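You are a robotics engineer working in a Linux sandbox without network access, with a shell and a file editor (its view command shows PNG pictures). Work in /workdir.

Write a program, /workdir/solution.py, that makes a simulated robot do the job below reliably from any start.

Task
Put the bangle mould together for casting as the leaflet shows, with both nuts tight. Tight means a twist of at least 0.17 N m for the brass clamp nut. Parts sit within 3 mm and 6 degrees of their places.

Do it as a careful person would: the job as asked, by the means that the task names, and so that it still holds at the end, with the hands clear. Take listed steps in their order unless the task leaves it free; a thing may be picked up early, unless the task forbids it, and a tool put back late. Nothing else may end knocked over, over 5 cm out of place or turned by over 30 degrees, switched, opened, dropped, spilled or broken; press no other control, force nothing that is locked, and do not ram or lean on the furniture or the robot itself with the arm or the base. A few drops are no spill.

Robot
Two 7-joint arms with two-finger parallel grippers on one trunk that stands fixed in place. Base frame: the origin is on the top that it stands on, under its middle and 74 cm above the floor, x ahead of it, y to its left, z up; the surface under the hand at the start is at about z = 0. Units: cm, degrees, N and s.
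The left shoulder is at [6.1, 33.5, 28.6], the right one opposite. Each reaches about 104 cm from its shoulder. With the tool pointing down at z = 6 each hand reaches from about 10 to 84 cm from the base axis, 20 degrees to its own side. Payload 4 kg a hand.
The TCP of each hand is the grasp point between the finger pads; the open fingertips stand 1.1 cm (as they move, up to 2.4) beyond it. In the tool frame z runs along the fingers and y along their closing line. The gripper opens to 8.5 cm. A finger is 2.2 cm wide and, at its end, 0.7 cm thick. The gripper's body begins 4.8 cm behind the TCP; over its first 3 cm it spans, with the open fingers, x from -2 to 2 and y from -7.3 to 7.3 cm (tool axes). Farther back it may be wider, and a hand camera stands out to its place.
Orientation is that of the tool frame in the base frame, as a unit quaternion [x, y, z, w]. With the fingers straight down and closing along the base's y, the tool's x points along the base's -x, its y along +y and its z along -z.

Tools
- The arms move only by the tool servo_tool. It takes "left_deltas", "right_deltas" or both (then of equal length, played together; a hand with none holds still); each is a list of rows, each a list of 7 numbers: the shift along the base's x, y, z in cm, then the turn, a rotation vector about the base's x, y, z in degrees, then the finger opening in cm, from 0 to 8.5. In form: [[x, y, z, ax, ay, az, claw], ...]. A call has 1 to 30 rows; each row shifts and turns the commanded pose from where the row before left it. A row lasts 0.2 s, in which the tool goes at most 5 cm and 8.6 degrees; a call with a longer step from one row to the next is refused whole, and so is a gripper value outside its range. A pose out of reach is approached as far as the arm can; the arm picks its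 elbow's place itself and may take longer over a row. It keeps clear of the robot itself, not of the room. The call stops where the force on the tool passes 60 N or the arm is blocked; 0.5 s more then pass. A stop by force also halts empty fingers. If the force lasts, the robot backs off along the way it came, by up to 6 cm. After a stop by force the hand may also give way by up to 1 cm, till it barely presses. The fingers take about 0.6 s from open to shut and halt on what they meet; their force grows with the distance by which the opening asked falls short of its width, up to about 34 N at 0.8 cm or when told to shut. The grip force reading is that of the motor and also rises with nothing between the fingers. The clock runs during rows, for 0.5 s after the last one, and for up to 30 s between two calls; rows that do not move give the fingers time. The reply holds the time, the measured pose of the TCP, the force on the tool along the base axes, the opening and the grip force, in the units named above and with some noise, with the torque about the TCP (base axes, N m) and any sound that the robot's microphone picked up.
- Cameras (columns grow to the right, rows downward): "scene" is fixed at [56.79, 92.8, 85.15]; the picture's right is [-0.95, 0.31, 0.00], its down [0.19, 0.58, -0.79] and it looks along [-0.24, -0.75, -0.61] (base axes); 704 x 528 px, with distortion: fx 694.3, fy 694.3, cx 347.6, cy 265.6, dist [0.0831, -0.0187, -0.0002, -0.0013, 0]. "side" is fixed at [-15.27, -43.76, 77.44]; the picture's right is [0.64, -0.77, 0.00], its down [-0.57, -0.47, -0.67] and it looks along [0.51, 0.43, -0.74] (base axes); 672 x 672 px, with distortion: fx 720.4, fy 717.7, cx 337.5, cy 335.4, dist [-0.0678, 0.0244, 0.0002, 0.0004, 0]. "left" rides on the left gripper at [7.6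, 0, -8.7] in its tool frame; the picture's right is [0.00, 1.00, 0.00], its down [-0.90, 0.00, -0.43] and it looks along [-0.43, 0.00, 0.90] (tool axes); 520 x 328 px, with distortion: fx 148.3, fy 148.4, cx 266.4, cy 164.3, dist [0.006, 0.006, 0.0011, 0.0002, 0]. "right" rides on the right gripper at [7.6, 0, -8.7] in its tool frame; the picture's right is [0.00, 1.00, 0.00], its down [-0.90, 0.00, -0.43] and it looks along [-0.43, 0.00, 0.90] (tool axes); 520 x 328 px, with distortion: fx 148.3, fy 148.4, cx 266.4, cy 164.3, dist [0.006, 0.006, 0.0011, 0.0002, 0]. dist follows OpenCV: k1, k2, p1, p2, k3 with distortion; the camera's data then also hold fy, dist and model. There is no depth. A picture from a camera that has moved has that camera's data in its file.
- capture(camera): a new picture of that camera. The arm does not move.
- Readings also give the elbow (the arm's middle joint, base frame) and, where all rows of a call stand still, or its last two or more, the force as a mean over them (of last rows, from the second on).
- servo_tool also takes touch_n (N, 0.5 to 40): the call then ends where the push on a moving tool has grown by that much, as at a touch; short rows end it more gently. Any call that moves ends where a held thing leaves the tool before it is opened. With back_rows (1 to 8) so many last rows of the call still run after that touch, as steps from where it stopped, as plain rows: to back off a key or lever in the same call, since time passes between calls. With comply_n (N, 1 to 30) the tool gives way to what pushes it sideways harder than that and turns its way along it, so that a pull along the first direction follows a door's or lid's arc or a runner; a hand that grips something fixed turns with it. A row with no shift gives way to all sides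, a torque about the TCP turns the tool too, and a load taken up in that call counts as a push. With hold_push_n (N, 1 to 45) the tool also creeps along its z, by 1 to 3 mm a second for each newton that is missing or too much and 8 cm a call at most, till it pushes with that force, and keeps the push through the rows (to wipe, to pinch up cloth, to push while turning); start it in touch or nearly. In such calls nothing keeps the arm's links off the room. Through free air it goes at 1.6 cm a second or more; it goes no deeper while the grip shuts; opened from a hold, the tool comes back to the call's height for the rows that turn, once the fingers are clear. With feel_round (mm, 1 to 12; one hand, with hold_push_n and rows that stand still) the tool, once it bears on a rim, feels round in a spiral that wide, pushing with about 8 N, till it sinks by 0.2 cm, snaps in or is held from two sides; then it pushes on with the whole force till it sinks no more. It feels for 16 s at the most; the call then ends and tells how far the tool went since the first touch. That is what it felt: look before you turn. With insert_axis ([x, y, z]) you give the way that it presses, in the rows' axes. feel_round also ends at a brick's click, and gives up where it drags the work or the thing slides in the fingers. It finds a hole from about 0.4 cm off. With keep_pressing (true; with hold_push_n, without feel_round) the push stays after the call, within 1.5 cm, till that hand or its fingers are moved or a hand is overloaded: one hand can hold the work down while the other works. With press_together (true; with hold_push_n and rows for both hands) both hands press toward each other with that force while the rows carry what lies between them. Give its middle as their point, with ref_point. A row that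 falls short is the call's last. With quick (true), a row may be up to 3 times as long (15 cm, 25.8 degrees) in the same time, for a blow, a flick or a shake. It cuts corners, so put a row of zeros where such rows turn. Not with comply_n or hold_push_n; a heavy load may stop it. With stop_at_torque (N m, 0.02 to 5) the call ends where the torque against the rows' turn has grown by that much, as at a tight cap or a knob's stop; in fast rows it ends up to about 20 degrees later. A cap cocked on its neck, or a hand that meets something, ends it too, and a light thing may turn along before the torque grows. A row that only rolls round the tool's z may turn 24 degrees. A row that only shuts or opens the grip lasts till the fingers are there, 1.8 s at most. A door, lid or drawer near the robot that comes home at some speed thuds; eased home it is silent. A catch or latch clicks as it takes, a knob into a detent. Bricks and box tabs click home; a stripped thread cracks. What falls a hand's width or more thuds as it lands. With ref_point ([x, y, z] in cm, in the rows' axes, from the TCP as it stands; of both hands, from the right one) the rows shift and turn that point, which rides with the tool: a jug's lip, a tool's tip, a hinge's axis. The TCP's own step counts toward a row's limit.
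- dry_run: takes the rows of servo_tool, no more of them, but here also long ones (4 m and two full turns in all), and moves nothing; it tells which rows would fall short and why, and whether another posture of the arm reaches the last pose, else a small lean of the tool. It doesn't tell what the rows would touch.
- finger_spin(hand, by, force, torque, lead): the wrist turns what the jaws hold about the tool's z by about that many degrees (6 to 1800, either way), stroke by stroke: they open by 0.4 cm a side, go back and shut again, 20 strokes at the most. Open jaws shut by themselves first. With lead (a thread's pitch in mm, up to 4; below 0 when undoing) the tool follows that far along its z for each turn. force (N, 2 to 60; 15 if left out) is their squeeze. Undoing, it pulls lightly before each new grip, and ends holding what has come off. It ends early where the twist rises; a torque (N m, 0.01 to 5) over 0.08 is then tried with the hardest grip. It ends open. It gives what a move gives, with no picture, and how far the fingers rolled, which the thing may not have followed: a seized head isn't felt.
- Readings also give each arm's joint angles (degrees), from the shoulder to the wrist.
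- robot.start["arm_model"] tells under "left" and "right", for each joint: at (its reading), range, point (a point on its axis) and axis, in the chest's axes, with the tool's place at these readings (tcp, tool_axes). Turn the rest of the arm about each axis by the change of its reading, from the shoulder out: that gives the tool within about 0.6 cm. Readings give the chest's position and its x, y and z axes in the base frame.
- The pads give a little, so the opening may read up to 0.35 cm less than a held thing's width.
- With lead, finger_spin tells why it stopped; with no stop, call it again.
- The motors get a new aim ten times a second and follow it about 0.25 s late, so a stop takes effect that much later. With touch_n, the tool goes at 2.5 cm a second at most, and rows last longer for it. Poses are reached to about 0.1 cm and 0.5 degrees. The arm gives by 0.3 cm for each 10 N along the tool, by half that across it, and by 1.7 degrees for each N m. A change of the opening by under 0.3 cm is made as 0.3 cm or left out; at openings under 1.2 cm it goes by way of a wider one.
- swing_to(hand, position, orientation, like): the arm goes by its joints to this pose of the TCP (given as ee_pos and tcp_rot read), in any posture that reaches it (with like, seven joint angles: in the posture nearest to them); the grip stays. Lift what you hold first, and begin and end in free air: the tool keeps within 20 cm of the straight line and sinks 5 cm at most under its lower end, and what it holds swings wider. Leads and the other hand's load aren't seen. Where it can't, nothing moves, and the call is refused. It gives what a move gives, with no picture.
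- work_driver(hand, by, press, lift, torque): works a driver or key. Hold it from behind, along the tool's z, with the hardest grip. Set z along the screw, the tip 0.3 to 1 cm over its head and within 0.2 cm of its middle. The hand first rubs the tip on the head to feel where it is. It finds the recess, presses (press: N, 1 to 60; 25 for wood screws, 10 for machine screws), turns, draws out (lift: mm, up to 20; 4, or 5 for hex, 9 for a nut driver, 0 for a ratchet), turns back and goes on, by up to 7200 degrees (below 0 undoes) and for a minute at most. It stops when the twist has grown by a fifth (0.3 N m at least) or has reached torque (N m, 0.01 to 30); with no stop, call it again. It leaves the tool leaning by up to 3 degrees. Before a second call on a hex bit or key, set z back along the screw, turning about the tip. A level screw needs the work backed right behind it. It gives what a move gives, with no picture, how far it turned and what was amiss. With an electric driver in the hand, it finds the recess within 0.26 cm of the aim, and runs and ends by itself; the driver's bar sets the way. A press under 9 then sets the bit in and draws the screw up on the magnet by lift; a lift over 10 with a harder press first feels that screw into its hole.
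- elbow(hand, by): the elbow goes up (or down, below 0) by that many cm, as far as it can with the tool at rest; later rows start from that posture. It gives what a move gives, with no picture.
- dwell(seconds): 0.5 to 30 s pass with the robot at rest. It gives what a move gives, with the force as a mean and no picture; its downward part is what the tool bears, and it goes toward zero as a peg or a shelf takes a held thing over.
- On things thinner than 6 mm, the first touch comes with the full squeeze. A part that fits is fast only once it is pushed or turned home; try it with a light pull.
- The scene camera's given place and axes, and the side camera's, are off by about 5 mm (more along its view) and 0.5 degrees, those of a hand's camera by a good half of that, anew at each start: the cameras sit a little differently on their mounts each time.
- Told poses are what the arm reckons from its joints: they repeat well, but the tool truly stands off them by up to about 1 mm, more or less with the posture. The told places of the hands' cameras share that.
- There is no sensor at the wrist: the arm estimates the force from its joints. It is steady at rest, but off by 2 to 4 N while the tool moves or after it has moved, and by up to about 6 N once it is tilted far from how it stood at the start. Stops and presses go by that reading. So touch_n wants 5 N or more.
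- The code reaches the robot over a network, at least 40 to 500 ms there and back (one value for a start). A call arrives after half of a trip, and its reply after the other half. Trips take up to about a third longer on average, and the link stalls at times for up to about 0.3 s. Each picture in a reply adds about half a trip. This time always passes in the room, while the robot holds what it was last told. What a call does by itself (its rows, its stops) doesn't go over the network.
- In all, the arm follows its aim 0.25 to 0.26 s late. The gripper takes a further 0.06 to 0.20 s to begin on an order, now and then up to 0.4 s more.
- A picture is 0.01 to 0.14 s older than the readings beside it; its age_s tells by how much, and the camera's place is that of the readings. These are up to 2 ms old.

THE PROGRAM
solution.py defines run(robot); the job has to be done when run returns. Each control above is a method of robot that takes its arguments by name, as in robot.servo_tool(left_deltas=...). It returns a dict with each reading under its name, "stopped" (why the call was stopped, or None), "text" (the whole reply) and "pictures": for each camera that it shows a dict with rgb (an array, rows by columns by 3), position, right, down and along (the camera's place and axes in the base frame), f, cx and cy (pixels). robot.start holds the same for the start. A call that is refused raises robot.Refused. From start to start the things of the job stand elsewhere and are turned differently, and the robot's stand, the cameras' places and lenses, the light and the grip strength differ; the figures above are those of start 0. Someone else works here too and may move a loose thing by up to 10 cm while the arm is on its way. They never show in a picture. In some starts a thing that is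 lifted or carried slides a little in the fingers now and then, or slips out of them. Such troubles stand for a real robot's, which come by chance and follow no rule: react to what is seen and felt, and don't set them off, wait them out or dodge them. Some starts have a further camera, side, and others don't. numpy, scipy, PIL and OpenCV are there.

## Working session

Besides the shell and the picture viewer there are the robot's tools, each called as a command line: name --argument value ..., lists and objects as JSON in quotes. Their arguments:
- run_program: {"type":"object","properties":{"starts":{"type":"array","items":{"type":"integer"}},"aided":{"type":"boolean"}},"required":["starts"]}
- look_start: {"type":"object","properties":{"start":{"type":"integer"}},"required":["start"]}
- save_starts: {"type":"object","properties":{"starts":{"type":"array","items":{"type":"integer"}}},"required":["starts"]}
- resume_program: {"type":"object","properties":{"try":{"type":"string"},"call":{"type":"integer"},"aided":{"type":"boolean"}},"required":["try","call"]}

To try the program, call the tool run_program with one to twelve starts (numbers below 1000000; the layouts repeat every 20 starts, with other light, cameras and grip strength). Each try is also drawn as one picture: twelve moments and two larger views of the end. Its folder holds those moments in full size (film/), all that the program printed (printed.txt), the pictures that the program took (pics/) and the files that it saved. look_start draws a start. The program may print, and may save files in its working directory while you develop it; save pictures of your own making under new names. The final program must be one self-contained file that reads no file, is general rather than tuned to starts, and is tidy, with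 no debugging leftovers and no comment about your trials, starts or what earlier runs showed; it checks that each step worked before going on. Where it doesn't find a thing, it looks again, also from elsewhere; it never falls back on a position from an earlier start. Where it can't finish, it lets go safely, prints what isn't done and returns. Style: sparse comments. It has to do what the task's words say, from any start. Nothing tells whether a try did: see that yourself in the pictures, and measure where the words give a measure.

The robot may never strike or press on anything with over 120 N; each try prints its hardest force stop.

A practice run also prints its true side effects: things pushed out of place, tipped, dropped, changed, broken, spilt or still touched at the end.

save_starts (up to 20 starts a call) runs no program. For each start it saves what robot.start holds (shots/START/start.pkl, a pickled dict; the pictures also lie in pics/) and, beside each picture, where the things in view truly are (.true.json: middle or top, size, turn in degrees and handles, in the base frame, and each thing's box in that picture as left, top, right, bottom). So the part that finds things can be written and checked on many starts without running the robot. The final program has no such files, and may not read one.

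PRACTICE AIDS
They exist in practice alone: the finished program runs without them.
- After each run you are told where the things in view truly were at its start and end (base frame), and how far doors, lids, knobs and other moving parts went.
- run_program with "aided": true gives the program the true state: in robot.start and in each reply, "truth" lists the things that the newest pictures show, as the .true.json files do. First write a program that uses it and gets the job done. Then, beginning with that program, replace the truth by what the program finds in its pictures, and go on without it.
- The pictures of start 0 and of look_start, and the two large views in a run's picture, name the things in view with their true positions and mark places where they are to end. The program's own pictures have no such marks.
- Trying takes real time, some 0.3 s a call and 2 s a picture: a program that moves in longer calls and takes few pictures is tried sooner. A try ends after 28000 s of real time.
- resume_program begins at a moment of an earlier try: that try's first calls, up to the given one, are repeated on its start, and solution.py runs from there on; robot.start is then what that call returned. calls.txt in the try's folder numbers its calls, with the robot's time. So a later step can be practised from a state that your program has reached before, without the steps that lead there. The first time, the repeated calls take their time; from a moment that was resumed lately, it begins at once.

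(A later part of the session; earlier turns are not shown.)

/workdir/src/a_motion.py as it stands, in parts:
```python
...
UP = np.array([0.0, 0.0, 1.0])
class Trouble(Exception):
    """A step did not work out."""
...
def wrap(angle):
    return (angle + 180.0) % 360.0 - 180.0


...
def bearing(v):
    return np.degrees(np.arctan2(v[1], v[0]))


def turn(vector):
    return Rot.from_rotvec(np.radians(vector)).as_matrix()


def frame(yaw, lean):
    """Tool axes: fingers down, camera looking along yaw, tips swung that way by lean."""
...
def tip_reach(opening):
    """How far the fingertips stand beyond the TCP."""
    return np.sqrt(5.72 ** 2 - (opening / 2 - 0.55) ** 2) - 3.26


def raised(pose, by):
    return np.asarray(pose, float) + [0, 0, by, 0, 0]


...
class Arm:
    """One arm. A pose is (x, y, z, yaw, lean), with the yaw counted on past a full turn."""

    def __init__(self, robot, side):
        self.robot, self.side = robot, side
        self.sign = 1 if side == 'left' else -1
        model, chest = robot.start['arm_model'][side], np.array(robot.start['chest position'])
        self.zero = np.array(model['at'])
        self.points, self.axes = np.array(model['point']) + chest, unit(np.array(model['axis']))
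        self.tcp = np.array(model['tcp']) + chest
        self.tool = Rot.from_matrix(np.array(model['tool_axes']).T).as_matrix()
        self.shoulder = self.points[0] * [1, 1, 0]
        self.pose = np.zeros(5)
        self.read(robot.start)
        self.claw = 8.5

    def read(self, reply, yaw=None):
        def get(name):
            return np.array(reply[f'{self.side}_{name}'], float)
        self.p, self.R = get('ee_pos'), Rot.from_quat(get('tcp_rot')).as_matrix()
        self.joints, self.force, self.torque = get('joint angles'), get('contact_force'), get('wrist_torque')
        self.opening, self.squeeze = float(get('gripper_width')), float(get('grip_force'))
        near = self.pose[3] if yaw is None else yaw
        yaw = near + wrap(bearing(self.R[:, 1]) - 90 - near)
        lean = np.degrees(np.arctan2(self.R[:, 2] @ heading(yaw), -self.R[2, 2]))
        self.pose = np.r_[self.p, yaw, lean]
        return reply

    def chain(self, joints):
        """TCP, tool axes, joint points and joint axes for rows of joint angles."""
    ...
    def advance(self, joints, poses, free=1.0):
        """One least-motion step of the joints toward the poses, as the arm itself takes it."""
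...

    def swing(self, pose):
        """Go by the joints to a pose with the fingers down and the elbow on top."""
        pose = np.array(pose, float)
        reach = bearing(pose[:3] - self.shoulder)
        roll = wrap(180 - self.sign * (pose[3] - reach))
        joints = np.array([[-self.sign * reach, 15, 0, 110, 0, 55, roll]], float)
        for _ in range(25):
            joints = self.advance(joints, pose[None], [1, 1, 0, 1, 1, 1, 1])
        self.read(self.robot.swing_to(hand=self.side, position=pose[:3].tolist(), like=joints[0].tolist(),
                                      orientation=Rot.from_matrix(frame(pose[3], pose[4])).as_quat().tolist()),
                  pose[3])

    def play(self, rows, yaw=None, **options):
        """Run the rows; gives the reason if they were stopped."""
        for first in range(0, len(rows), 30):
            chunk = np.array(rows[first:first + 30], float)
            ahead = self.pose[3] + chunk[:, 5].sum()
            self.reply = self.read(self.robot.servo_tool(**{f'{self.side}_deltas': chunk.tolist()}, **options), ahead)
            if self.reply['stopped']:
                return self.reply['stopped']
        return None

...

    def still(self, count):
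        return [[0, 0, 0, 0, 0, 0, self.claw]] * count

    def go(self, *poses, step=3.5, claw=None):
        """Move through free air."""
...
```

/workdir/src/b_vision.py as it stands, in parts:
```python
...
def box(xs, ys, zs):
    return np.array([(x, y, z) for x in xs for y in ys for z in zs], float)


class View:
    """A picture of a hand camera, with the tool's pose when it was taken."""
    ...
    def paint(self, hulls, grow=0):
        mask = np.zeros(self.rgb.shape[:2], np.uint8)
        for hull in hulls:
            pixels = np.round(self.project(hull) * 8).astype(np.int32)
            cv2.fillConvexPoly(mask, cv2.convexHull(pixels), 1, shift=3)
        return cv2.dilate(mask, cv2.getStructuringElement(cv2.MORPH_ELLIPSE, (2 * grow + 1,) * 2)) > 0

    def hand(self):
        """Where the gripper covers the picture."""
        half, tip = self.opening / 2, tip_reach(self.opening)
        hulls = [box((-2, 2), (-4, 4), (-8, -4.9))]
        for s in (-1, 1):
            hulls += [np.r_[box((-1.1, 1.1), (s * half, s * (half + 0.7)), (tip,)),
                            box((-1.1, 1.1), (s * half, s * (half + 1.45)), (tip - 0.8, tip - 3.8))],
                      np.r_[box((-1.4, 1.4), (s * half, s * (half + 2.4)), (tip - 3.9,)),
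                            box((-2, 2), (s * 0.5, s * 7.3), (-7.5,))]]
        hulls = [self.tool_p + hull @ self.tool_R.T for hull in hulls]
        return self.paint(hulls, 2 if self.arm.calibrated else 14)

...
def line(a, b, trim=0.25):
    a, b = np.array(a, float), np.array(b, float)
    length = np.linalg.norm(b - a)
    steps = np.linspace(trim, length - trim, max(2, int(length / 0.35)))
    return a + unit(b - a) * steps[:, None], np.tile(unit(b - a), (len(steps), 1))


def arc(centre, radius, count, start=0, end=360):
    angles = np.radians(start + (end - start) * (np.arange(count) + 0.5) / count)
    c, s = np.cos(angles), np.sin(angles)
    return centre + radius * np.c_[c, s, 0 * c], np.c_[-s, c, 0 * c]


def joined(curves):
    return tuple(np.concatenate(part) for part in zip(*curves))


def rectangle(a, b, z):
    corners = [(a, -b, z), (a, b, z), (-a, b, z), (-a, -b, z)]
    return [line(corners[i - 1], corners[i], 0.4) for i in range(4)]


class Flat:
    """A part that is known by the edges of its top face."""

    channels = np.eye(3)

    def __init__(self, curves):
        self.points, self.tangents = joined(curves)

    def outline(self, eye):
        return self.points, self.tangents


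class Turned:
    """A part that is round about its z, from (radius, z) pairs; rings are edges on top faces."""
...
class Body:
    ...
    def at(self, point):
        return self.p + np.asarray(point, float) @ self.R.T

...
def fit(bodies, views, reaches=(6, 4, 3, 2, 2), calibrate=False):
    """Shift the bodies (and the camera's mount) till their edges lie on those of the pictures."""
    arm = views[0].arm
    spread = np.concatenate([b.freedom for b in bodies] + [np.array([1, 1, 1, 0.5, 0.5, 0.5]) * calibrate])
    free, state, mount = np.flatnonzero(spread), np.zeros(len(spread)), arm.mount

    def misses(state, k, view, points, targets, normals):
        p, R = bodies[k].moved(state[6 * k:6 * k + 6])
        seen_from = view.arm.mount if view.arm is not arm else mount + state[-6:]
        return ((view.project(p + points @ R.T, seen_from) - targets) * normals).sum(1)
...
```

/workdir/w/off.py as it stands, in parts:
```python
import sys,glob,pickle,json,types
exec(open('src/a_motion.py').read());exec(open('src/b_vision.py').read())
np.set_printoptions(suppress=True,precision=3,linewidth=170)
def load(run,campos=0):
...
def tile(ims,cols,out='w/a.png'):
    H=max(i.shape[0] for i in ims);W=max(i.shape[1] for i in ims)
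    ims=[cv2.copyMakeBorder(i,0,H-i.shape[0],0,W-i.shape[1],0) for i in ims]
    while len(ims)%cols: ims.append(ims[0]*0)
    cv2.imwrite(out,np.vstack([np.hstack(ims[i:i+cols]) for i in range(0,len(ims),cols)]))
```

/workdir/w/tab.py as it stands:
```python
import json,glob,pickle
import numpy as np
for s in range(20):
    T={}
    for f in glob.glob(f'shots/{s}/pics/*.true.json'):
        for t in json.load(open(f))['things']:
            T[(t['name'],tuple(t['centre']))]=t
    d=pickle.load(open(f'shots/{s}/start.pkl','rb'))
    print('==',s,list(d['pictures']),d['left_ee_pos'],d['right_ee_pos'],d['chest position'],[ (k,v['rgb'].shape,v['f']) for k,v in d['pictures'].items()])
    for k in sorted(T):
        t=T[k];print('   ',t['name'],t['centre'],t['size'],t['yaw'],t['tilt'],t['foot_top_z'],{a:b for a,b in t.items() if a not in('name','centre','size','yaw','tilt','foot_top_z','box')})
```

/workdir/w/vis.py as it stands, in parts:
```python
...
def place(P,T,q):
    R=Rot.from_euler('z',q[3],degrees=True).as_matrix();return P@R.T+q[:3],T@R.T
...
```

View /workdir/start0/pics/000_side.png

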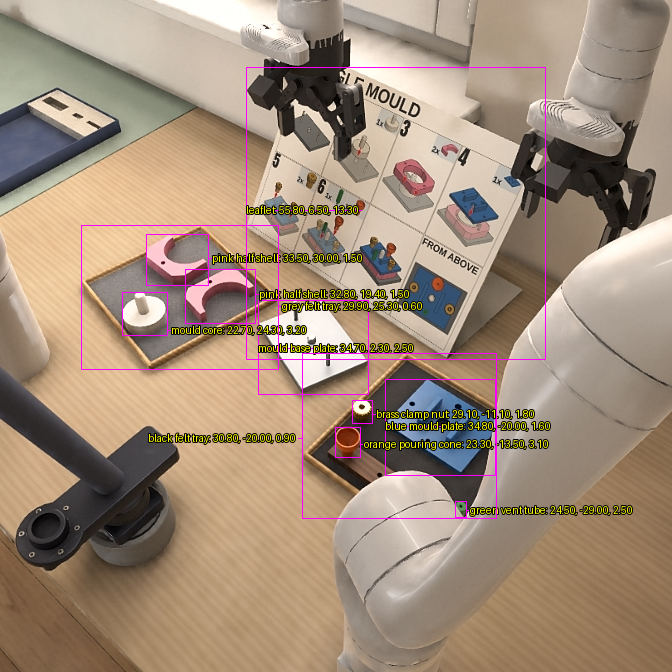

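```bash
cd /workdir; python3 w/tab.py | cut -c1-150 | head -48; cat solution.py | tail -75 | head -45; cat w/t8.py w/t9.py
```

```text
== 0 ['scene', 'right', 'left', 'side'] [44.9, 10.04, 26.23] [48.98, -23.66, 27.29] [-0.01, 0.01, 28.58] [('scene', (528, 704, 3), 694.3), ('right', (
    black felt tray [30.8, -20.0, 0.9] [22.0, 22.0, 1.7] -90.0 0 [0.0, 1.7] {}
    blue mould plate [34.8, -20.0, 1.6] [11.6, 9.4, 2.2] -90.0 0 [0.5, 2.7] {}
    brass clamp nut [29.1, -11.1, 1.8] [2.5, 2.5, 2.6] 4.0 0 [0.5, 3.1] {}
    brass clamp nut [30.2, -32.5, 1.3] [2.5, 2.5, 2.6] 23.0 0 [0.0, 2.6] {}
    green vent tube [24.5, -29.0, 2.5] [1.2, 1.2, 4.0] 173.0 0 [0.5, 4.5] {}
    grey felt tray [29.9, 25.3, 0.6] [22.0, 22.0, 1.2] -101.0 0 [0.0, 1.2] {}
    leaflet [55.8, 6.5, 13.3] [42.0, 19.3, 26.5] -94.0 0 [0.0, 26.5] {}
    mould base plate [34.7, 2.3, 2.5] [14.0, 10.4, 5.0] -111.0 0 [0.0, 5.0] {}
    mould core [22.7, 24.3, 3.2] [6.3, 6.3, 5.3] 8.0 0 [0.5, 5.8] {}
    orange pouring cone [23.3, -13.5, 3.1] [3.0, 2.9, 4.2] -90.0 0 [1.0, 5.2] {}
    pink half shell [32.8, 19.4, 1.5] [5.8, 9.4, 2.0] 79.0 0 [0.5, 2.5] {}
    pink half shell [33.5, 30.0, 1.5] [5.8, 9.4, 2.0] 176.0 0 [0.5, 2.5] {}
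== 1 ['scene', 'right', 'left', 'side'] [45.8, 4.07, 25.12] [47.83, -47.39, 25.46] [0.01, 0.01, 28.57] [('scene', (528, 704, 3), 547.0), ('right', (32
    black felt tray [30.8, -25.0, 0.9] [22.0, 22.0, 1.7] -90.0 0 [0.0, 1.7] {}
    blue mould plate [34.8, -25.0, 1.6] [11.6, 9.4, 2.2] -90.0 0 [0.5, 2.7] {}
    brass clamp nut [23.3, -28.2, 1.8] [2.5, 2.5, 2.6] -90.0 0 [0.5, 3.1] {}
    brass clamp nut [25.1, -37.7, 1.3] [2.5, 2.5, 2.6] 28.0 0 [0.0, 2.6] {}
    green vent tube [31.5, -33.5, 2.5] [1.2, 1.2, 4.0] -170.0 0 [0.5, 4.5] {}
    grey felt tray [28.9, 21.0, 0.6] [22.0, 22.0, 1.2] -100.0 0 [0.0, 1.2] {}
    leaflet [56.2, -8.8, 13.3] [42.0, 19.3, 26.5] -86.0 0 [0.0, 26.5] {}
    mould base plate [26.1, -2.9, 2.5] [14.0, 10.4, 5.0] 17.0 0 [0.0, 5.0] {}
    mould core [22.8, 22.0, 3.2] [6.3, 6.3, 5.3] -100.0 0 [0.5, 5.8] {}
    orange pouring cone [25.8, -18.1, 2.6] [3.0, 2.9, 4.2] 38.0 0 [0.5, 4.7] {}
    pink half shell [31.9, 15.2, 1.5] [5.8, 9.4, 2.0] 80.0 0 [0.5, 2.5] {}
    pink half shell [33.9, 24.2, 1.5] [5.8, 9.4, 2.0] 66.0 0 [0.5, 2.5] {}
== 2 ['scene', 'right', 'left', 'side'] [44.07, 13.28, 34.07] [43.0, -16.26, 30.13] [-0.01, 0.01, 28.59] [('scene', (528, 704, 3), 551.1), ('right', (
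    black felt tray [25.8, -15.0, 0.9] [22.0, 22.0, 1.7] -90.0 0 [0.0, 1.7] {}
    blue mould plate [29.8, -15.0, 1.6] [11.6, 9.4, 2.2] -90.0 0 [0.5, 2.7] {}
    brass clamp nut [17.5, -24.1, 1.8] [2.5, 2.5, 2.6] 125.0 0 [0.5, 3.1] {}
    brass clamp nut [22.4, -16.6, 1.8] [2.5, 2.5, 2.6] 93.0 0 [0.5, 3.1] {}
    green vent tube [23.6, -29.7, 2.0] [1.2, 1.2, 4.0] -131.0 0 [0.0, 4.0] {}
    grey felt tray [25.3, 30.8, 0.6] [22.0, 22.0, 1.2] -88.0 0 [0.0, 1.2] {}
    leaflet [52.3, 7.1, 13.3] [42.0, 19.3, 26.5] -90.0 0 [0.0, 26.5] {}
    mould base plate [28.4, 8.7, 2.5] [14.0, 10.4, 5.0] 73.0 0 [0.0, 5.0] {}
    mould core [18.6, 27.4, 3.2] [6.3, 6.3, 5.3] 94.0 0 [0.5, 5.8] {}
    orange pouring cone [27.6, -23.7, 2.6] [3.0, 2.9, 4.2] -178.0 0 [0.5, 4.7] {}
    pink half shell [29.5, 25.8, 1.5] [5.8, 9.4, 2.0] 92.0 0 [0.5, 2.5] {}
    pink half shell [30.9, 35.6, 1.5] [5.8, 9.4, 2.0] -179.0 0 [0.5, 2.5] {}
== 3 ['scene', 'right', 'left', 'side'] [54.15, 4.27, 34.74] [42.04, -34.48, 32.92] [-0.01, 0.0, 28.57] [('scene', (528, 704, 3), 647.0), ('right', (3
    black felt tray [35.8, -25.0, 0.9] [22.0, 22.0, 1.7] -90.0 0 [0.0, 1.7] {}
    blue mould plate [39.8, -25.0, 1.6] [11.6, 9.4, 2.2] -90.0 0 [0.5, 2.7] {}
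    brass clamp nut [27.8, -31.1, 1.8] [2.5, 2.5, 2.6] -89.0 0 [0.5, 3.1] {}
    brass clamp nut [32.6, -38.0, 1.3] [2.5, 2.5, 2.6] -70.0 0 [0.0, 2.6] {}
    green vent tube [32.4, -22.0, 1.1] [1.2, 1.2, 4.0] -89.0 90 [0.3, 1.9] {}
    grey felt tray [34.4, 20.2, 0.6] [22.0, 22.0, 1.2] -85.0 0 [0.0, 1.2] {}
    leaflet [61.6, -3.9, 13.3] [42.0, 19.3, 26.5] -86.0 0 [0.0, 26.5] {}
    mould base plate [36.5, -2.2, 2.5] [14.0, 10.4, 5.0] 134.0 0 [0.0, 5.0] {}
        self.claw = self.claw if claw is None else claw
        stopped = self.play(self.rows(poses, step) + self.still(1))
        if stopped:
            raise Trouble(f'the {self.side} arm was stopped: {stopped}')
        if np.linalg.norm(self.p - poses[-1][:3]) > 0.8:
            raise Trouble(f'the {self.side} arm fell short')

    def grip(self, opening, rows=1):
        self.claw, start = opening, self.opening
        self.play([[0, 0, 0, 0, 0, 0, w] for w in np.clip(np.linspace(start, opening, rows + 1)[1:], 0, 8.5)]
                  + self.still(2))
def th(robot, name):
    return [np.array(t['centre']) for t in robot.start['truth'] if t['name'] == name]
def cam_pose(c, yaw, lean):
    return np.r_[np.array(c) - frame(yaw, lean) @ [7.6, 0, -8.7], yaw, lean]
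def run(robot):
    L, R = Arm(robot, 'left'), Arm(robot, 'right')
    L.go(raised(L.pose, 6)); L.swing([32, 50, 28, 70, 0])
    R.go(raised(R.pose, 6)); R.swing([36, -22, 25, -20, 0])
    b = th(robot, 'blue mould plate')[0]; base = th(robot, 'mould base plate')[0]
    def snap(): robot.capture(camera='right')
    for yaw in (-20, -110, -200, -290):
        R.go([b[0], b[1], 8, yaw, 0]); snap()
    R.go([b[0], b[1], 15, -110, 0]); snap()
    R.go([b[0], b[1], 8, -110, 0]); snap()
    R.go(np.r_[b[:2], 8, -110, -25]); snap()
    R.go(np.r_[b[:2], 9, -110, 25]); snap()
    for name in ('green vent tube', 'orange pouring cone', 'brass clamp nut'):
        c = max(th(robot, name), key=lambda c: c[0])
        if np.hypot(c[0] - 6, c[1] + 33) < 24: continue
        R.go(np.r_[R.p[:2], 14, -90, 0])
        R.go(np.r_[c[:2], 14, -90, 0])
        R.go(np.r_[c[:2], 8, -90, 0]); snap()
        for yaw, d, z in ((-90, 4, 9), (-90, 7, 8), (-60, 6, 8.5)):
            p = cam_pose([*(c - d * heading(yaw))[:2], z], yaw, 35)
            R.go(raised(p, 3), p); snap()
        R.go(raised(R.pose, 8))
    R.go(np.r_[R.p[:2], 16, -90, 0])
    for yaw in (-10, -100, -190, -280):
        R.go([base[0], base[1], 16 if yaw == -10 else 8, yaw, 0], [base[0], base[1], 8, yaw, 0]); snap()
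    for yaw, d, z in ((-20, 9, 8), (-20, 6, 9)):
        p = cam_pose([*(base - d * heading(yaw))[:2], z], yaw, 35)
        R.go(raised(p, 3), p); snap()


exec(open('w/off.py').read())
PL=Flat(rectangle(5.8,4.7,0)+[arc([0,0,0],.8,16),arc([4.9,0,0],.3,10),arc([-4.9,0,0],.3,10),arc([0,3.45,0],.36,10),arc([0,-3.43,0],.22,10)])
D={}
for run,c in(('005_start3',[39.8,-25,1.3]),('005_start14',[39.8,-20,1.3])):
    arms,V,log=load(run);b=Body(PL,c,turn([0,0,-90]),(1,1,0,0,0,5))
    fit([b],V[:4],(12,10,8,6,4,3,2,2),True);fit([b],V[:8],(3,2,2),True);D[run]=V;print(arms['right'].mount)
    arms['right'].calibrated=True
    for v in V: v.clear=~v.hand()
A,B=D.values()
if __name__=='__main__':
  ax=np.array([np.sin(np.radians(75))*np.cos(np.radians(-20)),np.sin(np.radians(75))*np.sin(np.radians(-20)),np.cos(np.radians(75))])
  ims=[sidev(A[9],np.array([32.4,-22,1.1]),[1,0,0],4,6,90),sidev(B[13],np.array([41.9,-32.4,1.1]),ax,4,6,90),sidev(A[14],np.array([31.7,-17.2,2.6]),UP,4,6,90),sidev(A[18],np.array([32.6,-38,1.3]),UP,4,6,90),sidev(A[12],np.array([27.8,-31.1,1.8]),UP,4,6,90)]
  h=heading(126)
  ims+=[sidev(B[20],np.array([31.1,2.7,2.5])+4.9*h,UP,4,6,90),sidev(B[20],np.array([31.1,2.7,2.5])-4.9*h,UP,4,6,90),sidev(B[21],np.array([31.1,2.7,2.5])+4.9*h,UP,4,6,90),sidev(B[21],np.array([31.1,2.7,2.5]),UP,4,6,90),sidev(B[10],np.array([36.9,-12.2,2.5]),UP,4,6,90)]
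  ims+=[draw(A[0],[],1,hand=True)[:,80:440]]
  tile(ims,5)
__name__='x';exec(open('w/t8.py').read())
from scipy.optimize import minimize
class Base(Flat):
    def __init__(s,a,b,z,inside): s.a,s.b,s.z,s.inside=a,b,z,inside
    def outline(s,e):
        L=rectangle(s.a,s.b,s.z);k=[e[1]>-s.b,e[0]<s.a,e[1]<s.b,e[0]>-s.a];k=k[3:]+k[:3];k=[e[0]<s.a,]*0+k
        out=[]
        for l in L:
            m=l[0].mean(0);n=unit(m*[1,1,0])
            if not s.inside or (e-m)@n<0: out.append(l)
        return joined(out)
for ch,nm in((np.eye(3),'rgb'),(np.array([[1,0,-1.]]),'r-b'),(np.array([[1,-.35,-.65]]),'mix')):
  for ins in(0,1):
    sh=Base(7,5.2,1.05,ins);sh.channels=ch;o=[]
    for v in B[16:20]:
        b=Body(sh,[31.1,2.7,0],turn([0,0,126]),(1,1,0,0,0,5));fit([b],[v],(4,3,2,2));o.append([*b.p[:2],b.yaw,b.match])
    b=Body(sh,[31.1,2.7,0],turn([0,0,126]),(1,1,1,0,0,5));fit([b],B[16:20],(4,3,2,2))
    print(nm,ins,np.std(o,0),np.mean(o,0),b.p,b.match)
def tune(make,x0,bodies,names):
    def cost(x):
        c=0
        for b,vs in bodies:
            b.shape=make(x)
            for v in vs:
                P,T=b.shape.outline((v.camera()[0]-b.p)@b.R);t,n,f,s=v.edges(b.at(P),T@b.R.T,3,b.shape.channels)
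                r=((v.project(b.at(P))-t)*n).sum(1);c+=np.mean(np.where(f,np.log1p((r/.6)**2),2.5)[s])
        return c
    x=np.array(x0,float)
    for it in range(3):
        for b,vs in bodies: b.shape=make(x);fit([b],vs,(4,3,2))
        for i in range(len(x)):
            d=np.array([-.1,-.05,-.02,0,.02,.05,.1])/(1+(it==2));x[i]+=d[np.argmin([cost(x+np.eye(len(x))[i]*k) for k in d])]
    print(dict(zip(names.split(),x.round(3).tolist())),[(b.p,b.R[:,2],round(b.match,2)) for b,_ in bodies])
    return [draw(v,[b],5,300) for b,vs in bodies for v in vs]
ims=[]
mk=lambda x:Turned([(x[0]-.04,0),(x[0],.05),(x[0],x[1]),(x[2],x[1]+.001),(x[2],4)])
ims+=tune(mk,[.25,.7,.6],[(Body(None,[30.4,-22,1.1],turn([0,90,0]),(.5,.5,.2,0,3,10)),[A[8],A[9],A[0]]),(Body(None,[36.9,-12.2,.5],np.eye(3),(.5,.5,.05,0,0,0)),B[8:12])],'rs hs R')
mk=lambda x:Turned([(x[0]-.05,0),(x[0],.07),(x[0],x[1]),(x[2],x[1]+.001),(x[2],x[3]),(x[4],x[5]),(x[4],4.2)],[(x[6],4.2)])
R=turn([0,0,-25])@turn([0,75,0])
ims+=tune(mk,[.4,.7,.75,2,1.5,3.3,1.32],[(Body(None,np.array([41.9,-32.4,1.1])-2.1*R[:,2],R,(.5,.5,.3,5,5,10)),B[12:16]),(Body(None,[31.7,-17.2,.5],np.eye(3),(.5,.5,.1,0,0,0)),[A[8],A[12],A[14],A[0]])],'rs hs rn hn R hf ri')
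mk=lambda x:Turned([(x[0],0),(x[0],x[1]),(x[2],x[1]+.1),(x[2],x[3]),(x[4],2.6)],[(x[5],2.6)])
ims+=tune(mk,[.75,1.2,1.18,2.45,1.05,.33],[(Body(None,[32.6,-38,0],np.eye(3),(.5,.5,.1,0,0,0)),A[16:19]),(Body(None,[27.8,-31.1,.5],np.eye(3),(.5,.5,.1,0,0,0)),[A[0],A[1],A[16]])],'rb hb R hc rt rh')
tile(ims,6)
```

```bash
cd /workdir; cat > w/t10.py <<'E'
import json,glob,pickle,numpy as np
np.set_printoptions(suppress=True,precision=1,linewidth=170)
d=pickle.load(open('shots/0/start.pkl','rb'));print(d['arm_model']['right']['range'],d['arm_model']['left']['range']);print(d['arm_model']['right'])
ALL={}
for s in range(20):
    T={}
    for f in glob.glob(f'shots/{s}/pics/*.true.json'):
        for t in json.load(open(f))['things']: T[(t['name'],tuple(t['centre']))]=t
    T=list(T.values());ALL[s]=T
    lf=[t for t in T if t['name']=='leaflet'][0]
    P=[t for t in T if t['name'].split()[-1] not in('tray','leaflet')]
    n=np.array([np.cos(np.radians(lf['yaw']+90)),np.sin(np.radians(lf['yaw']+90))])
    foot=lambda y: lf['centre'][0]-9.65/n[0]-(y-lf['centre'][1])*n[1]/n[0]
    mx=max(t['centre'][0] for t in P)
    print(s,'maxx',mx,'foot',round(min(foot(lf['centre'][1]-21),foot(lf['centre'][1]+21)),1),'ly',lf['centre'][1],'miny',min(t['centre'][1] for t in P),[ (t['name'].split()[-1][:2],round(np.hypot(t['centre'][0]-6.1,abs(t['centre'][1])-33.5))) for t in P])
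pickle.dump(ALL,open('w/layouts.pkl','wb'))
E
python3 w/t10.py; grep -n "swing_to" runs/004_start0/printed.txt | head -8
```

```text
[[-175.0, 175.0], [-126.0, 126.0], [-175.0, 175.0], [2.0, 145.0], [-175.0, 175.0], [-117.0, 117.0], [-175.0, 175.0]] [[-175.0, 175.0], [-126.0, 126.0], [-175.0, 175.0], [2.0, 145.0], [-175.0, 175.0], [-117.0, 117.0], [-175.0, 175.0]]
{'at': [-25.55, 31.43, -60.94, 87.6, 27.95, 77.37, 141.99], 'range': [[-175.0, 175.0], [-126.0, 126.0], [-175.0, 175.0], [2.0, 145.0], [-175.0, 175.0], [-117.0, 117.0], [-175.0, 175.0]], 'point': [[6.0, -33.0, -12.83], [5.77, -33.48, 0.0], [15.39, -38.79, 17.95], [24.99, -43.04, 36.2], [40.75, -30.05, 31.96], [48.89, -23.68, 29.65], [48.92, -23.68, 12.91]], 'axis': [[0.0, 0.0, 1.0], [0.4314, 0.9022, 0.0], [-0.4705, 0.2249, -0.8533], [-0.4634, 0.7599, 0.4558], [-0.77, -0.5999, 0.2174], [-0.6149, 0.7886, -0.0018], [-0.0021, 0.0007, 1.0]], 'slides': [False, False, False, False, False, False, False], 'tcp': [48.95, -23.69, -1.3], 'tool_axes': [[-1.0, 0.0012, -0.0021], [0.0012, 1.0, -0.0007], [0.0021, -0.0007, -1.0]]}
0 maxx 34.8 foot 44.7 ly 6.5 miny -32.5 [('pl', 42), ('co', 19), ('sh', 28), ('sh', 30), ('pl', 32), ('co', 26), ('tu', 19), ('nu', 24), ('nu', 32)]
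1 maxx 34.8 foot 45.1 ly -8.8 miny -37.7 [('pl', 37), ('co', 20), ('sh', 29), ('sh', 32), ('pl', 30), ('co', 25), ('tu', 25), ('nu', 18), ('nu', 19)]
2 maxx 30.9 foot 42.6 ly 7.1 miny -29.7 [('pl', 33), ('co', 14), ('sh', 25), ('sh', 25), ('pl', 30), ('co', 24), ('tu', 18), ('nu', 15), ('nu', 23)]
3 maxx 39.8 foot 50.5 ly -3.9 miny -38.0 [('pl', 44), ('co', 26), ('sh', 34), ('sh', 37), ('pl', 35), ('co', 30), ('tu', 29), ('nu', 27), ('nu', 22)]
4 maxx 35.6 foot 46.6 ly 6.5 miny -34.0 [('pl', 40), ('co', 23), ('sh', 29), ('sh', 32), ('pl', 33), ('co', 22), ('tu', 15), ('nu', 29), ('nu', 24)]
5 maxx 30.9 foot 42.0 ly 15.0 miny -29.7 [('pl', 32), ('co', 13), ('sh', 23), ('sh', 25), ('pl', 30), ('co', 20), ('tu', 35), ('nu', 30), ('nu', 25)]
6 maxx 41.4 foot 51.4 ly 10.4 miny -29.5 [('pl', 39), ('co', 22), ('sh', 32), ('sh', 34), ('pl', 38), ('co', 34), ('tu', 24), ('nu', 36), ('nu', 30)]
7 maxx 39.8 foot 51.5 ly -4.8 miny -34.0 [('pl', 45), ('co', 27), ('sh', 34), ('sh', 38), ('pl', 35), ('co', 27), ('tu', 28), ('nu', 27), ('nu', 32)]
8 maxx 40.9 foot 50.8 ly -7.9 miny -42.8 [('pl', 39), ('co', 29), ('sh', 36), ('sh', 41), ('pl', 35), ('co', 29), ('tu', 31), ('nu', 21), ('nu', 28)]
9 maxx 29.1 foot 38.8 ly 16.8 miny -24.1 [('pl', 28), ('co', 13), ('sh', 24), ('sh', 23), ('pl', 34), ('co', 32), ('tu', 25), ('nu', 16), ('nu', 21)]
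10 maxx 30.0 foot 39.7 ly 11.5 miny -34.3 [('pl', 32), ('co', 16), ('sh', 24), ('sh', 28), ('pl', 30), ('co', 25), ('tu', 13), ('nu', 22), ('nu', 16)]
11 maxx 29.8 foot 42.8 ly 6.8 miny -29.6 [('pl', 30), ('co', 13), ('sh', 23), ('sh', 23), ('pl', 30), ('co', 12), ('tu', 15), ('nu', 19), ('nu', 26)]
12 maxx 30.6 foot 40.6 ly -0.3 miny -29.9 [('pl', 30), ('co', 13), ('sh', 23), ('sh', 26), ('pl', 30), ('co', 11), ('tu', 23), ('nu', 33), ('nu', 23)]
13 maxx 35.3 foot 48.4 ly -8.9 miny -45.0 [('pl', 33), ('co', 25), ('sh', 31), ('sh', 37), ('pl', 29), ('co', 20), ('tu', 25), ('nu', 16), ('nu', 21)]
14 maxx 41.9 foot 49.5 ly -4.8 miny -34.3 [('pl', 40), ('co', 22), ('sh', 33), ('sh', 29), ('pl', 36), ('co', 36), ('tu', 37), ('nu', 21), ('nu', 22)]
15 maxx 30.7 foot 39.2 ly -4.9 miny -39.5 [('pl', 35), ('co', 17), ('sh', 24), ('sh', 30), ('pl', 25), ('co', 20), ('tu', 25), ('nu', 17), ('nu', 18)]
16 maxx 34.6 foot 46.4 ly -0.4 miny -38.1 [('pl', 42), ('co', 25), ('sh', 28), ('sh', 34), ('pl', 29), ('co', 25), ('tu', 21), ('nu', 16), ('nu', 29)]
17 maxx 34.8 foot 45.3 ly 15.7 miny -30.1 [('pl', 33), ('co', 19), ('sh', 29), ('sh', 30), ('pl', 35), ('co', 20), ('tu', 27), ('nu', 19), ('nu', 31)]
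18 maxx 29.8 foot 40.9 ly -1.3 miny -35.1 [('pl', 33), ('co', 17), ('sh', 24), ('sh', 27), ('pl', 27), ('co', 23), ('tu', 20), ('nu', 13), ('nu', 17)]
19 maxx 30.5 foot 38.8 ly 6.9 miny -29.9 [('pl', 33), ('co', 14), ('sh', 19), ('sh', 26), ('pl', 27), ('co', 20), ('tu', 21), ('nu', 19), ('nu', 25)]
```

```bash
cd /workdir; python3 - <<'E'
s=open('src/a_motion.py').read()
a=s.index("    def swing(self, pose):");b=s.index("    def play(")
s=s[:a]+'''    def reach(self, poses, joints):
        """Joint angles for the poses, near the given ones and with the same swivel of the elbow."""
        poses = np.atleast_2d(poses)
        joints = np.broadcast_to(joints, (len(poses), 7))
        for _ in range(16):
            joints = self.advance(joints, poses, [1, 1, 0, 1, 1, 1, 1])
        p, R = self.chain(joints)[:2]
        miss = abs(p - poses[:, :3]).max(1) + 30 * abs(R - frame(poses[:, 3], poses[:, 4])).max((1, 2))
        return np.where(miss[:, None] < 0.3, wrap(joints), 180.0)

    def postures(self, poses):
        """Six postures for each pose: three swivels of the elbow and the wrist either way round."""
        poses = np.repeat(poses, 3, 0)
        toward = bearing((poses[:, :3] - 31 * frame(poses[:, 3], poses[:, 4])[:, :, 2] - self.shoulder).T)
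        joints = np.tile([[0.0, 20, swivel, 115, 0, 45, 0] for swivel in (0, 25, -25)], (len(poses) // 3, 1))
        joints[:, 0], joints[:, 6] = -self.sign * toward, 180 - self.sign * (poses[:, 3] - toward)
        joints = self.reach(poses, joints)
        return np.stack([joints, wrap(joints * [1, 1, 1, 1, 1, -1, 1] + [0, 0, 0, 0, 180, 0, 180])], 1).reshape(-1, 7)

    def swing(self, pose, joints):
        orientation = Rot.from_matrix(frame(pose[3], pose[4])).as_quat().tolist()
        try:
            reply = self.robot.swing_to(hand=self.side, position=pose[:3].tolist(), orientation=orientation,
                                        like=joints.tolist())
        except self.robot.Refused as refusal:
            raise Trouble(f'the {self.side} arm refused a move: {refusal}') from None
        if self.read(reply)['stopped'] or np.linalg.norm(self.p - pose[:3]) > 1:
            raise Trouble(f'the {self.side} arm did not get there')

'''+s[b:]
s=s.replace('''    """One arm. A pose is (x, y, z, yaw, lean), with the yaw counted on past a full turn."""''','''    """One arm. A pose is (x, y, z, yaw, lean)."""''')
s=s.replace('''        self.pose = np.zeros(5)
        self.read(robot.start)
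        self.claw = 8.5

    def read(self, reply, yaw=None):''','''        self.claw, self.load = 8.5, None
        self.mount, self.calibrated = np.zeros(6), False
        self.read(robot.start)

    def read(self, reply):''')
s=s.replace('''        near = self.pose[3] if yaw is None else yaw
        yaw = near + wrap(bearing(self.R[:, 1]) - 90 - near)
''','''        yaw = wrap(bearing(self.R[:, 1]) - 90)
''')
a=s.index("    def play(");b=s.index("    def still(")
s=s[:a]+'''    def play(self, rows, **options):
        """Run the rows; gives the reason if they were stopped."""
        for first in range(0, len(rows), 30):
            chunk = np.array(rows[first:first + 30], float).tolist()
            stopped = self.read(self.robot.servo_tool(**{f'{self.side}_deltas': chunk}, **options))['stopped']
            if stopped:
                return stopped
        return None

    def rows(self, poses, step):
        rows, here, R = [], self.pose, self.R
        for goal in np.array(poses, float):
            span = np.r_[goal[:3] - here[:3], wrap(goal[3:] - here[3:])]
            count = int(max(np.linalg.norm(span[:3]) / step, np.linalg.norm(span[3:]) / 7)) + 1
            for i in range(1, count + 1):
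                wanted = frame(*(here + span * i / count)[3:])
                rows.append([*span[:3] / count, *Rot.from_matrix(wanted @ R.T).as_rotvec(degrees=True), self.claw])
                R = wanted
            here = goal
        return rows

'''+s[b:]
s=s.replace('''def raised(pose, by):''','''def strain(joints):
    """How awkward rows of joint angles are; inf past the safe limits."""
    used = abs(joints) / [150, 110, 165, 142, 150, 112, 162]
    cost = (used ** 8).sum(1) + abs(joints[:, 2]) / 25 + abs(joints[:, 4]) / 90
    return np.where((used.max(1) > 1) | (joints[:, 3] < 30), np.inf, cost)


def raised(pose, by):''')
open('src/a_motion.py','w').write(s)
E
cat > src/c_parts.py <<'E'


# ---------------------------------------------------------------- the parts, each with its origin at its foot

STUD, STUD_TOP, BASE_TOP, PLATE_TOP = 4.9, 5.0, 1.2, 4.0
VENT_PORT, CONE_PORT = np.array([0, -3.43, 0.8]), np.array([0, 3.45, 0.8])


def drum(radius, low, high, x=0.0):
    levels = np.linspace(low, high, int((high - low) / 0.8) + 2)
    return np.concatenate([arc([x, 0, z], radius, int(6 + 6 * radius))[0] for z in levels])


def slab(corners, low, high):
    edge = joined([line([*a, 0], [*b, 0], 0) for a, b in zip(corners, corners[1:] + corners[:1])])[0][::2]
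    edge = np.r_[edge, np.c_[corners, np.zeros(len(corners))]]
    return np.r_[edge + low * UP, edge + high * UP]


def block(x0, x1, y0, y1, low, high):
    return slab([(x0, y0), (x1, y0), (x1, y1), (x0, y1)], low, high)


class Kind:
    """A kind of part: its edges, its bulk as convex pieces, and where and how deep the fingers take it."""

    def __init__(self, name, shape, bulk, hold=(0, 0, 0), width=0.0, depth=0.0):
        self.name, self.shape, self.bulk, self.points = name, shape, bulk, np.concatenate(bulk)
        self.hold, self.width, self.depth = np.array(hold, float), width, depth
        self.round = isinstance(shape, Turned)


SHELL_SIDE = [(0, 3.77), (0, 4.7), (4.4, 4.7), (5.8, 3.3), (5.8, 0)]

BASE = Kind('base', Flat(rectangle(7, 5.2, 1.05), channels=[[1, 0, -1]]),
            [block(-7, 7, -5.2, 5.2, 0, BASE_TOP)] + [drum(0.25, BASE_TOP, STUD_TOP, s * STUD) for s in (-1, 1)])
CORE = Kind('core', Turned([(3.15, 0), (3.15, 2), (0.72, 2.001), (0.72, 5.3)], [(3.15, 2)]),
            [np.r_[drum(3.15, 0, 2), drum(2, 2, 2)], drum(0.72, 2, 5.3)], (0, 0, 5.3), 1.44, 2.4)
SHELL = Kind('half shell',
             Flat([line((a[0], s * a[1], 2), (b[0], s * b[1], 2)) for s in (-1, 1)
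                   for a, b in zip(SHELL_SIDE, SHELL_SIDE[1:])]
                  + [arc([0, 0, 2], 3.77, 30, -86, 86), arc([STUD, 0, 2], 0.3, 10)]),
             [slab([(x, s * y) for x, y in piece], 0, 2) for s in (-1, 1)
              for piece in ([(0, 3.77), (0, 4.7), (4.4, 4.7), (2.3, 3)], [(2.3, 3), (4.4, 4.7), (5.8, 3.3), (5.8, 0), (3.77, 0)])],
             (4.7, 0, 2), 2.2, 0.8)
PLATE = Kind('plate',
             Flat(rectangle(5.8, 4.7, 0.8) + [arc([x, y, 0.8], r, 10) for x, y, r in (
                 (0, 0, 0.8), (STUD, 0, 0.3), (-STUD, 0, 0.3), (0, CONE_PORT[1], 0.36), (0, VENT_PORT[1], 0.22))]),
             [block(-5.8, 5.8, -4.7, 4.7, 0, 0.8)] + [block(x - 0.3, x + 0.3, -2.3, 2.3, 0.8, 2.2) for x in (-2.2, 2.2)],
             (0, 0, 2.2), 5.0, 1.1)
NUT = Kind('nut', Turned([(0.77, 0), (0.77, 1.38), (1.18, 1.4), (1.18, 2.5), (1.08, 2.6)], [(0.3, 2.6)]),
           [drum(0.77, 0, 1.4), drum(1.18, 1.4, 2.6)], (0, 0, 2.6), 2.36, 1.0)
VENT = Kind('vent tube', Turned([(0.2, 0), (0.24, 0.05), (0.24, 0.72), (0.6, 0.721), (0.6, 4)]),
            [drum(0.24, 0, 0.72), drum(0.6, 0.72, 4)], (0, 0, 4), 1.2, 1.7)
CONE = Kind('pouring cone', Turned([(0.36, 0), (0.41, 0.07), (0.41, 0.74), (0.76, 0.741), (0.76, 2), (1.51, 3.25),
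                                    (1.51, 4.2)], [(1.3, 4.2)]),
            [drum(0.41, 0, 0.74), drum(0.76, 0.74, 2), np.r_[drum(0.76, 2, 2), drum(1.51, 3.25, 4.2)]],
            (0, 0, 4.2), 3.02, 1.4)


class Part(Body):
    def __init__(self, kind, p, R):
        super().__init__(kind.shape, p, R)
        self.kind, self.fitted = kind, False

    @property
    def upright(self):
        return self.R[2, 2] > 0.9

    def hulls(self):
        return [self.at(piece) for piece in self.kind.bulk]

    def grips(self, yaws, lean):
        """Tool poses that take the part between the ends of the pads."""
        kind = self.kind
        point, depth = self.at(kind.hold), kind.depth
        if not self.upright:
            point = self.at(kind.hold - min(kind.depth / 1.7, 1.0) * UP)
            depth = min(1.1, point[2] - self.at(kind.points)[:, 2].min() - 0.15)
        R, side = frame(yaws, 0 * yaws + lean), 1.0 if lean > 0 else -1.0
        inward = side * frame(yaws, 0 * yaws)[:, :, 0] * max(0.0, 1.1 - 1.5 * np.sin(np.radians(abs(lean))))
        corner = point - depth * UP + inward
        return np.c_[corner - R @ [1.1 * side, 0, tip_reach(kind.width)], yaws, 0 * yaws + lean]


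def carrying(held_p, held_R, place, yaws):
    """Tool poses that stand a held part upright at the place."""
    leans = 0 * yaws + np.degrees(np.arctan2(-held_R[0, 2], -held_R[2, 2]))
    return np.c_[place - frame(yaws, leans) @ held_p, yaws, leans]


def yaw_for(held_R, part_yaw):
    """The tool's yaw that gives a held part this one."""
    lean = np.degrees(np.arctan2(-held_R[0, 2], -held_R[2, 2]))
    return part_yaw - bearing((frame(0.0, lean) @ held_R)[:, 0])


def hand_boxes(opening):
    """Lower and upper corners of boxes round one half of the hand, in its own axes; the pads come first."""
    half, tip = opening / 2, tip_reach(opening)
    return np.array([[(-1.1, half, tip - 0.8), (1.1, half + 1, tip)],
                     [(-1.1, half, tip - 3.8), (1.1, half + 1.45, tip - 0.8)],
                     [(-1.9, half, -4.8), (1.9, half + 2.6, tip - 3.8)],
                     [(-2, -1, -8.5), (2, 7.3, -3.5)],
                     [(6.8, -1, -12), (10.2, 2, -8.5)],
                     [(-5.8, -1, -19), (8.2, 5, -8.5)]])
E
python3 - <<'E'
s=open('/workdir/src/b_vision.py').read()
s=s.replace('''    channels = np.eye(3)

    def __init__(self, curves):
        self.points, self.tangents = joined(curves)
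''','''    def __init__(self, curves, channels=np.eye(3)):
        self.points, self.tangents = joined(curves)
        self.channels = np.array(channels, float)
''')
s=s.replace('''    channels = np.eye(3)

    def __init__(self, profile, rings=()):
''','''    def __init__(self, profile, rings=(), channels=np.eye(3)):
        self.channels = np.array(channels, float)
''')
s=s.replace('''    def hand(self):''','''    def without(self, parts):
        """This view, less what the parts cover."""
        view = copy.copy(self)
        view.clear = self.clear & ~self.paint([hull for part in parts for hull in part.hulls()], 2)
        return view

    def hand(self):''')
open('/workdir/src/b_vision.py','w').write(s)
s=open('/workdir/src/a_motion.py').read()
open('/workdir/src/a_motion.py','w').write('import copy\n\n'+s)
E
cat > src/d_plan.py <<'E'


# ---------------------------------------------------------------- getting about

class Bench:
    """The two arms and the parts between them."""

    def __init__(self, robot):
        self.robot = robot
        self.arms = [Arm(robot, 'left'), Arm(robot, 'right')]
        self.parts, self.front, self.sides = [], 38.0, 46.0

    def other(self, arm):
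        return self.arms[1 - self.arms.index(arm)]

    def rest(self, arm):
        pose = np.array([[30, 34 * arm.sign, 25, 180, 0]], float)
        return pose[0], arm.postures(pose)[0]

    def links(self, arm, joints):
        p, R, points, _ = arm.chain(joints)
        shoulder, elbow, wrist = points[:, 1:2], points[:, 3:4], points[:, 5:6]
        steps = np.linspace(0, 1, 5)[:, None]
        return np.concatenate([(shoulder + elbow) / 2, elbow + (wrist - elbow) * steps,
                               wrist + (p[:, None] - wrist) * steps[1:3] * 0.8], 1)

    def clearance(self, arm, joints, opening, skip=None, load=None):
        """The least gap that rows of joint angles leave to the parts and the room."""
        p, R = arm.chain(joints)[:2]
        boxes = hand_boxes(opening)
        corners = np.concatenate([box(b[:, 0], (b[1, 1], -b[1, 1]), b[:, 2]) for b in boxes])
        if load is not None:
            boxes = np.r_[boxes, [[load.min(0), [load[:, 0].max(), abs(load[:, 1]).max(), load[:, 2].max()]]]]
        hand = p[:, None] + corners @ R.transpose(0, 2, 1)
        body = np.concatenate([hand, self.links(arm, joints)], 1)
        thick = np.r_[np.zeros(len(corners)), np.full(body.shape[1] - len(corners), 5.0)]
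        x, y, z = body.transpose(2, 0, 1)
        idle = self.other(arm)
        pose, parked = self.rest(idle)
        beside = np.r_[self.links(idle, parked[None])[0], [pose[:3] + 4 * UP, pose[:3] + 10 * UP]]
        gaps = [0.9 * (self.front + np.minimum(z, 35) / 2 - x) - thick, self.sides - abs(y) - thick,
                np.hypot(x, y) - 10 - thick, (z - thick - 2)[:, 16:],
                np.hypot(hand[..., 0] - 6, abs(hand[..., 1]) - 33) - 6.5,
                np.linalg.norm(body[:, :, None] - beside, axis=3).min(2) - 10 - thick]
        near = [part.at(part.kind.points) for part in self.parts if part is not skip and part is not arm.load]
        if near:
            local = (np.concatenate(near) - p[:, None]) @ R
            local[..., 1] = abs(local[..., 1])
            for low, high in boxes:
                gaps.append(np.linalg.norm(local - np.clip(local, low, high), axis=2))
        return np.min([gap.min(1) for gap in gaps], 0)

    def choose(self, arm, poses, opening, skip=None, extra=0.0):
        """The cost, pose and joint angles of the best of the poses."""
        joints = arm.postures(poses)
        cost = strain(joints) + np.repeat(np.broadcast_to(extra, len(poses)), 6)
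        able = np.flatnonzero(np.isfinite(cost))
        if len(able):
            gap = self.clearance(arm, joints[able], opening, skip)
            cost[able] += np.where(gap < 0.1, np.inf, 3 * np.maximum(0, 1.5 - gap))
        best = cost.argmin()
        return cost[best], poses[best // 6], joints[best]

    def travel(self, arm, pose, joints):
        """Go up, swing over as low as is safe, and come down at the pose."""
        idle = self.other(arm)
        if np.linalg.norm(idle.p - self.rest(idle)[0][:3]) > 2 and np.linalg.norm(pose - self.rest(arm)[0]) > 1:
            self.travel(idle, *self.rest(idle))
        load = None if arm.load is None else arm.held_p + arm.load.kind.points @ arm.held_R.T
        for height in np.arange(7, 42, 1.5):
            ends = np.array([raised(end, max(0, height - end[2])) for end in (arm.pose, pose)])
            angles = arm.reach(ends, np.array([arm.joints, joints]))
            path = np.linspace(*angles, 25)
            gap = self.clearance(arm, path, arm.opening, load=load)
            if gap[1:-1].min() > min(1.5, gap[0] - 0.5, gap[-1] - 0.5) + (gap.min() < 1.5) * 0:
                break
        if ends[0, 2] > arm.p[2] + 0.2:
            arm.go(ends[0])
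        arm.swing(ends[1], angles[1])
        if ends[1, 2] > pose[2] + 0.2:
            arm.go(pose)

    def look(self, arm):
        view = View(arm, self.robot.capture(camera=arm.side)['pictures'][arm.side])
        return view
E
```

```text
(no output)
```

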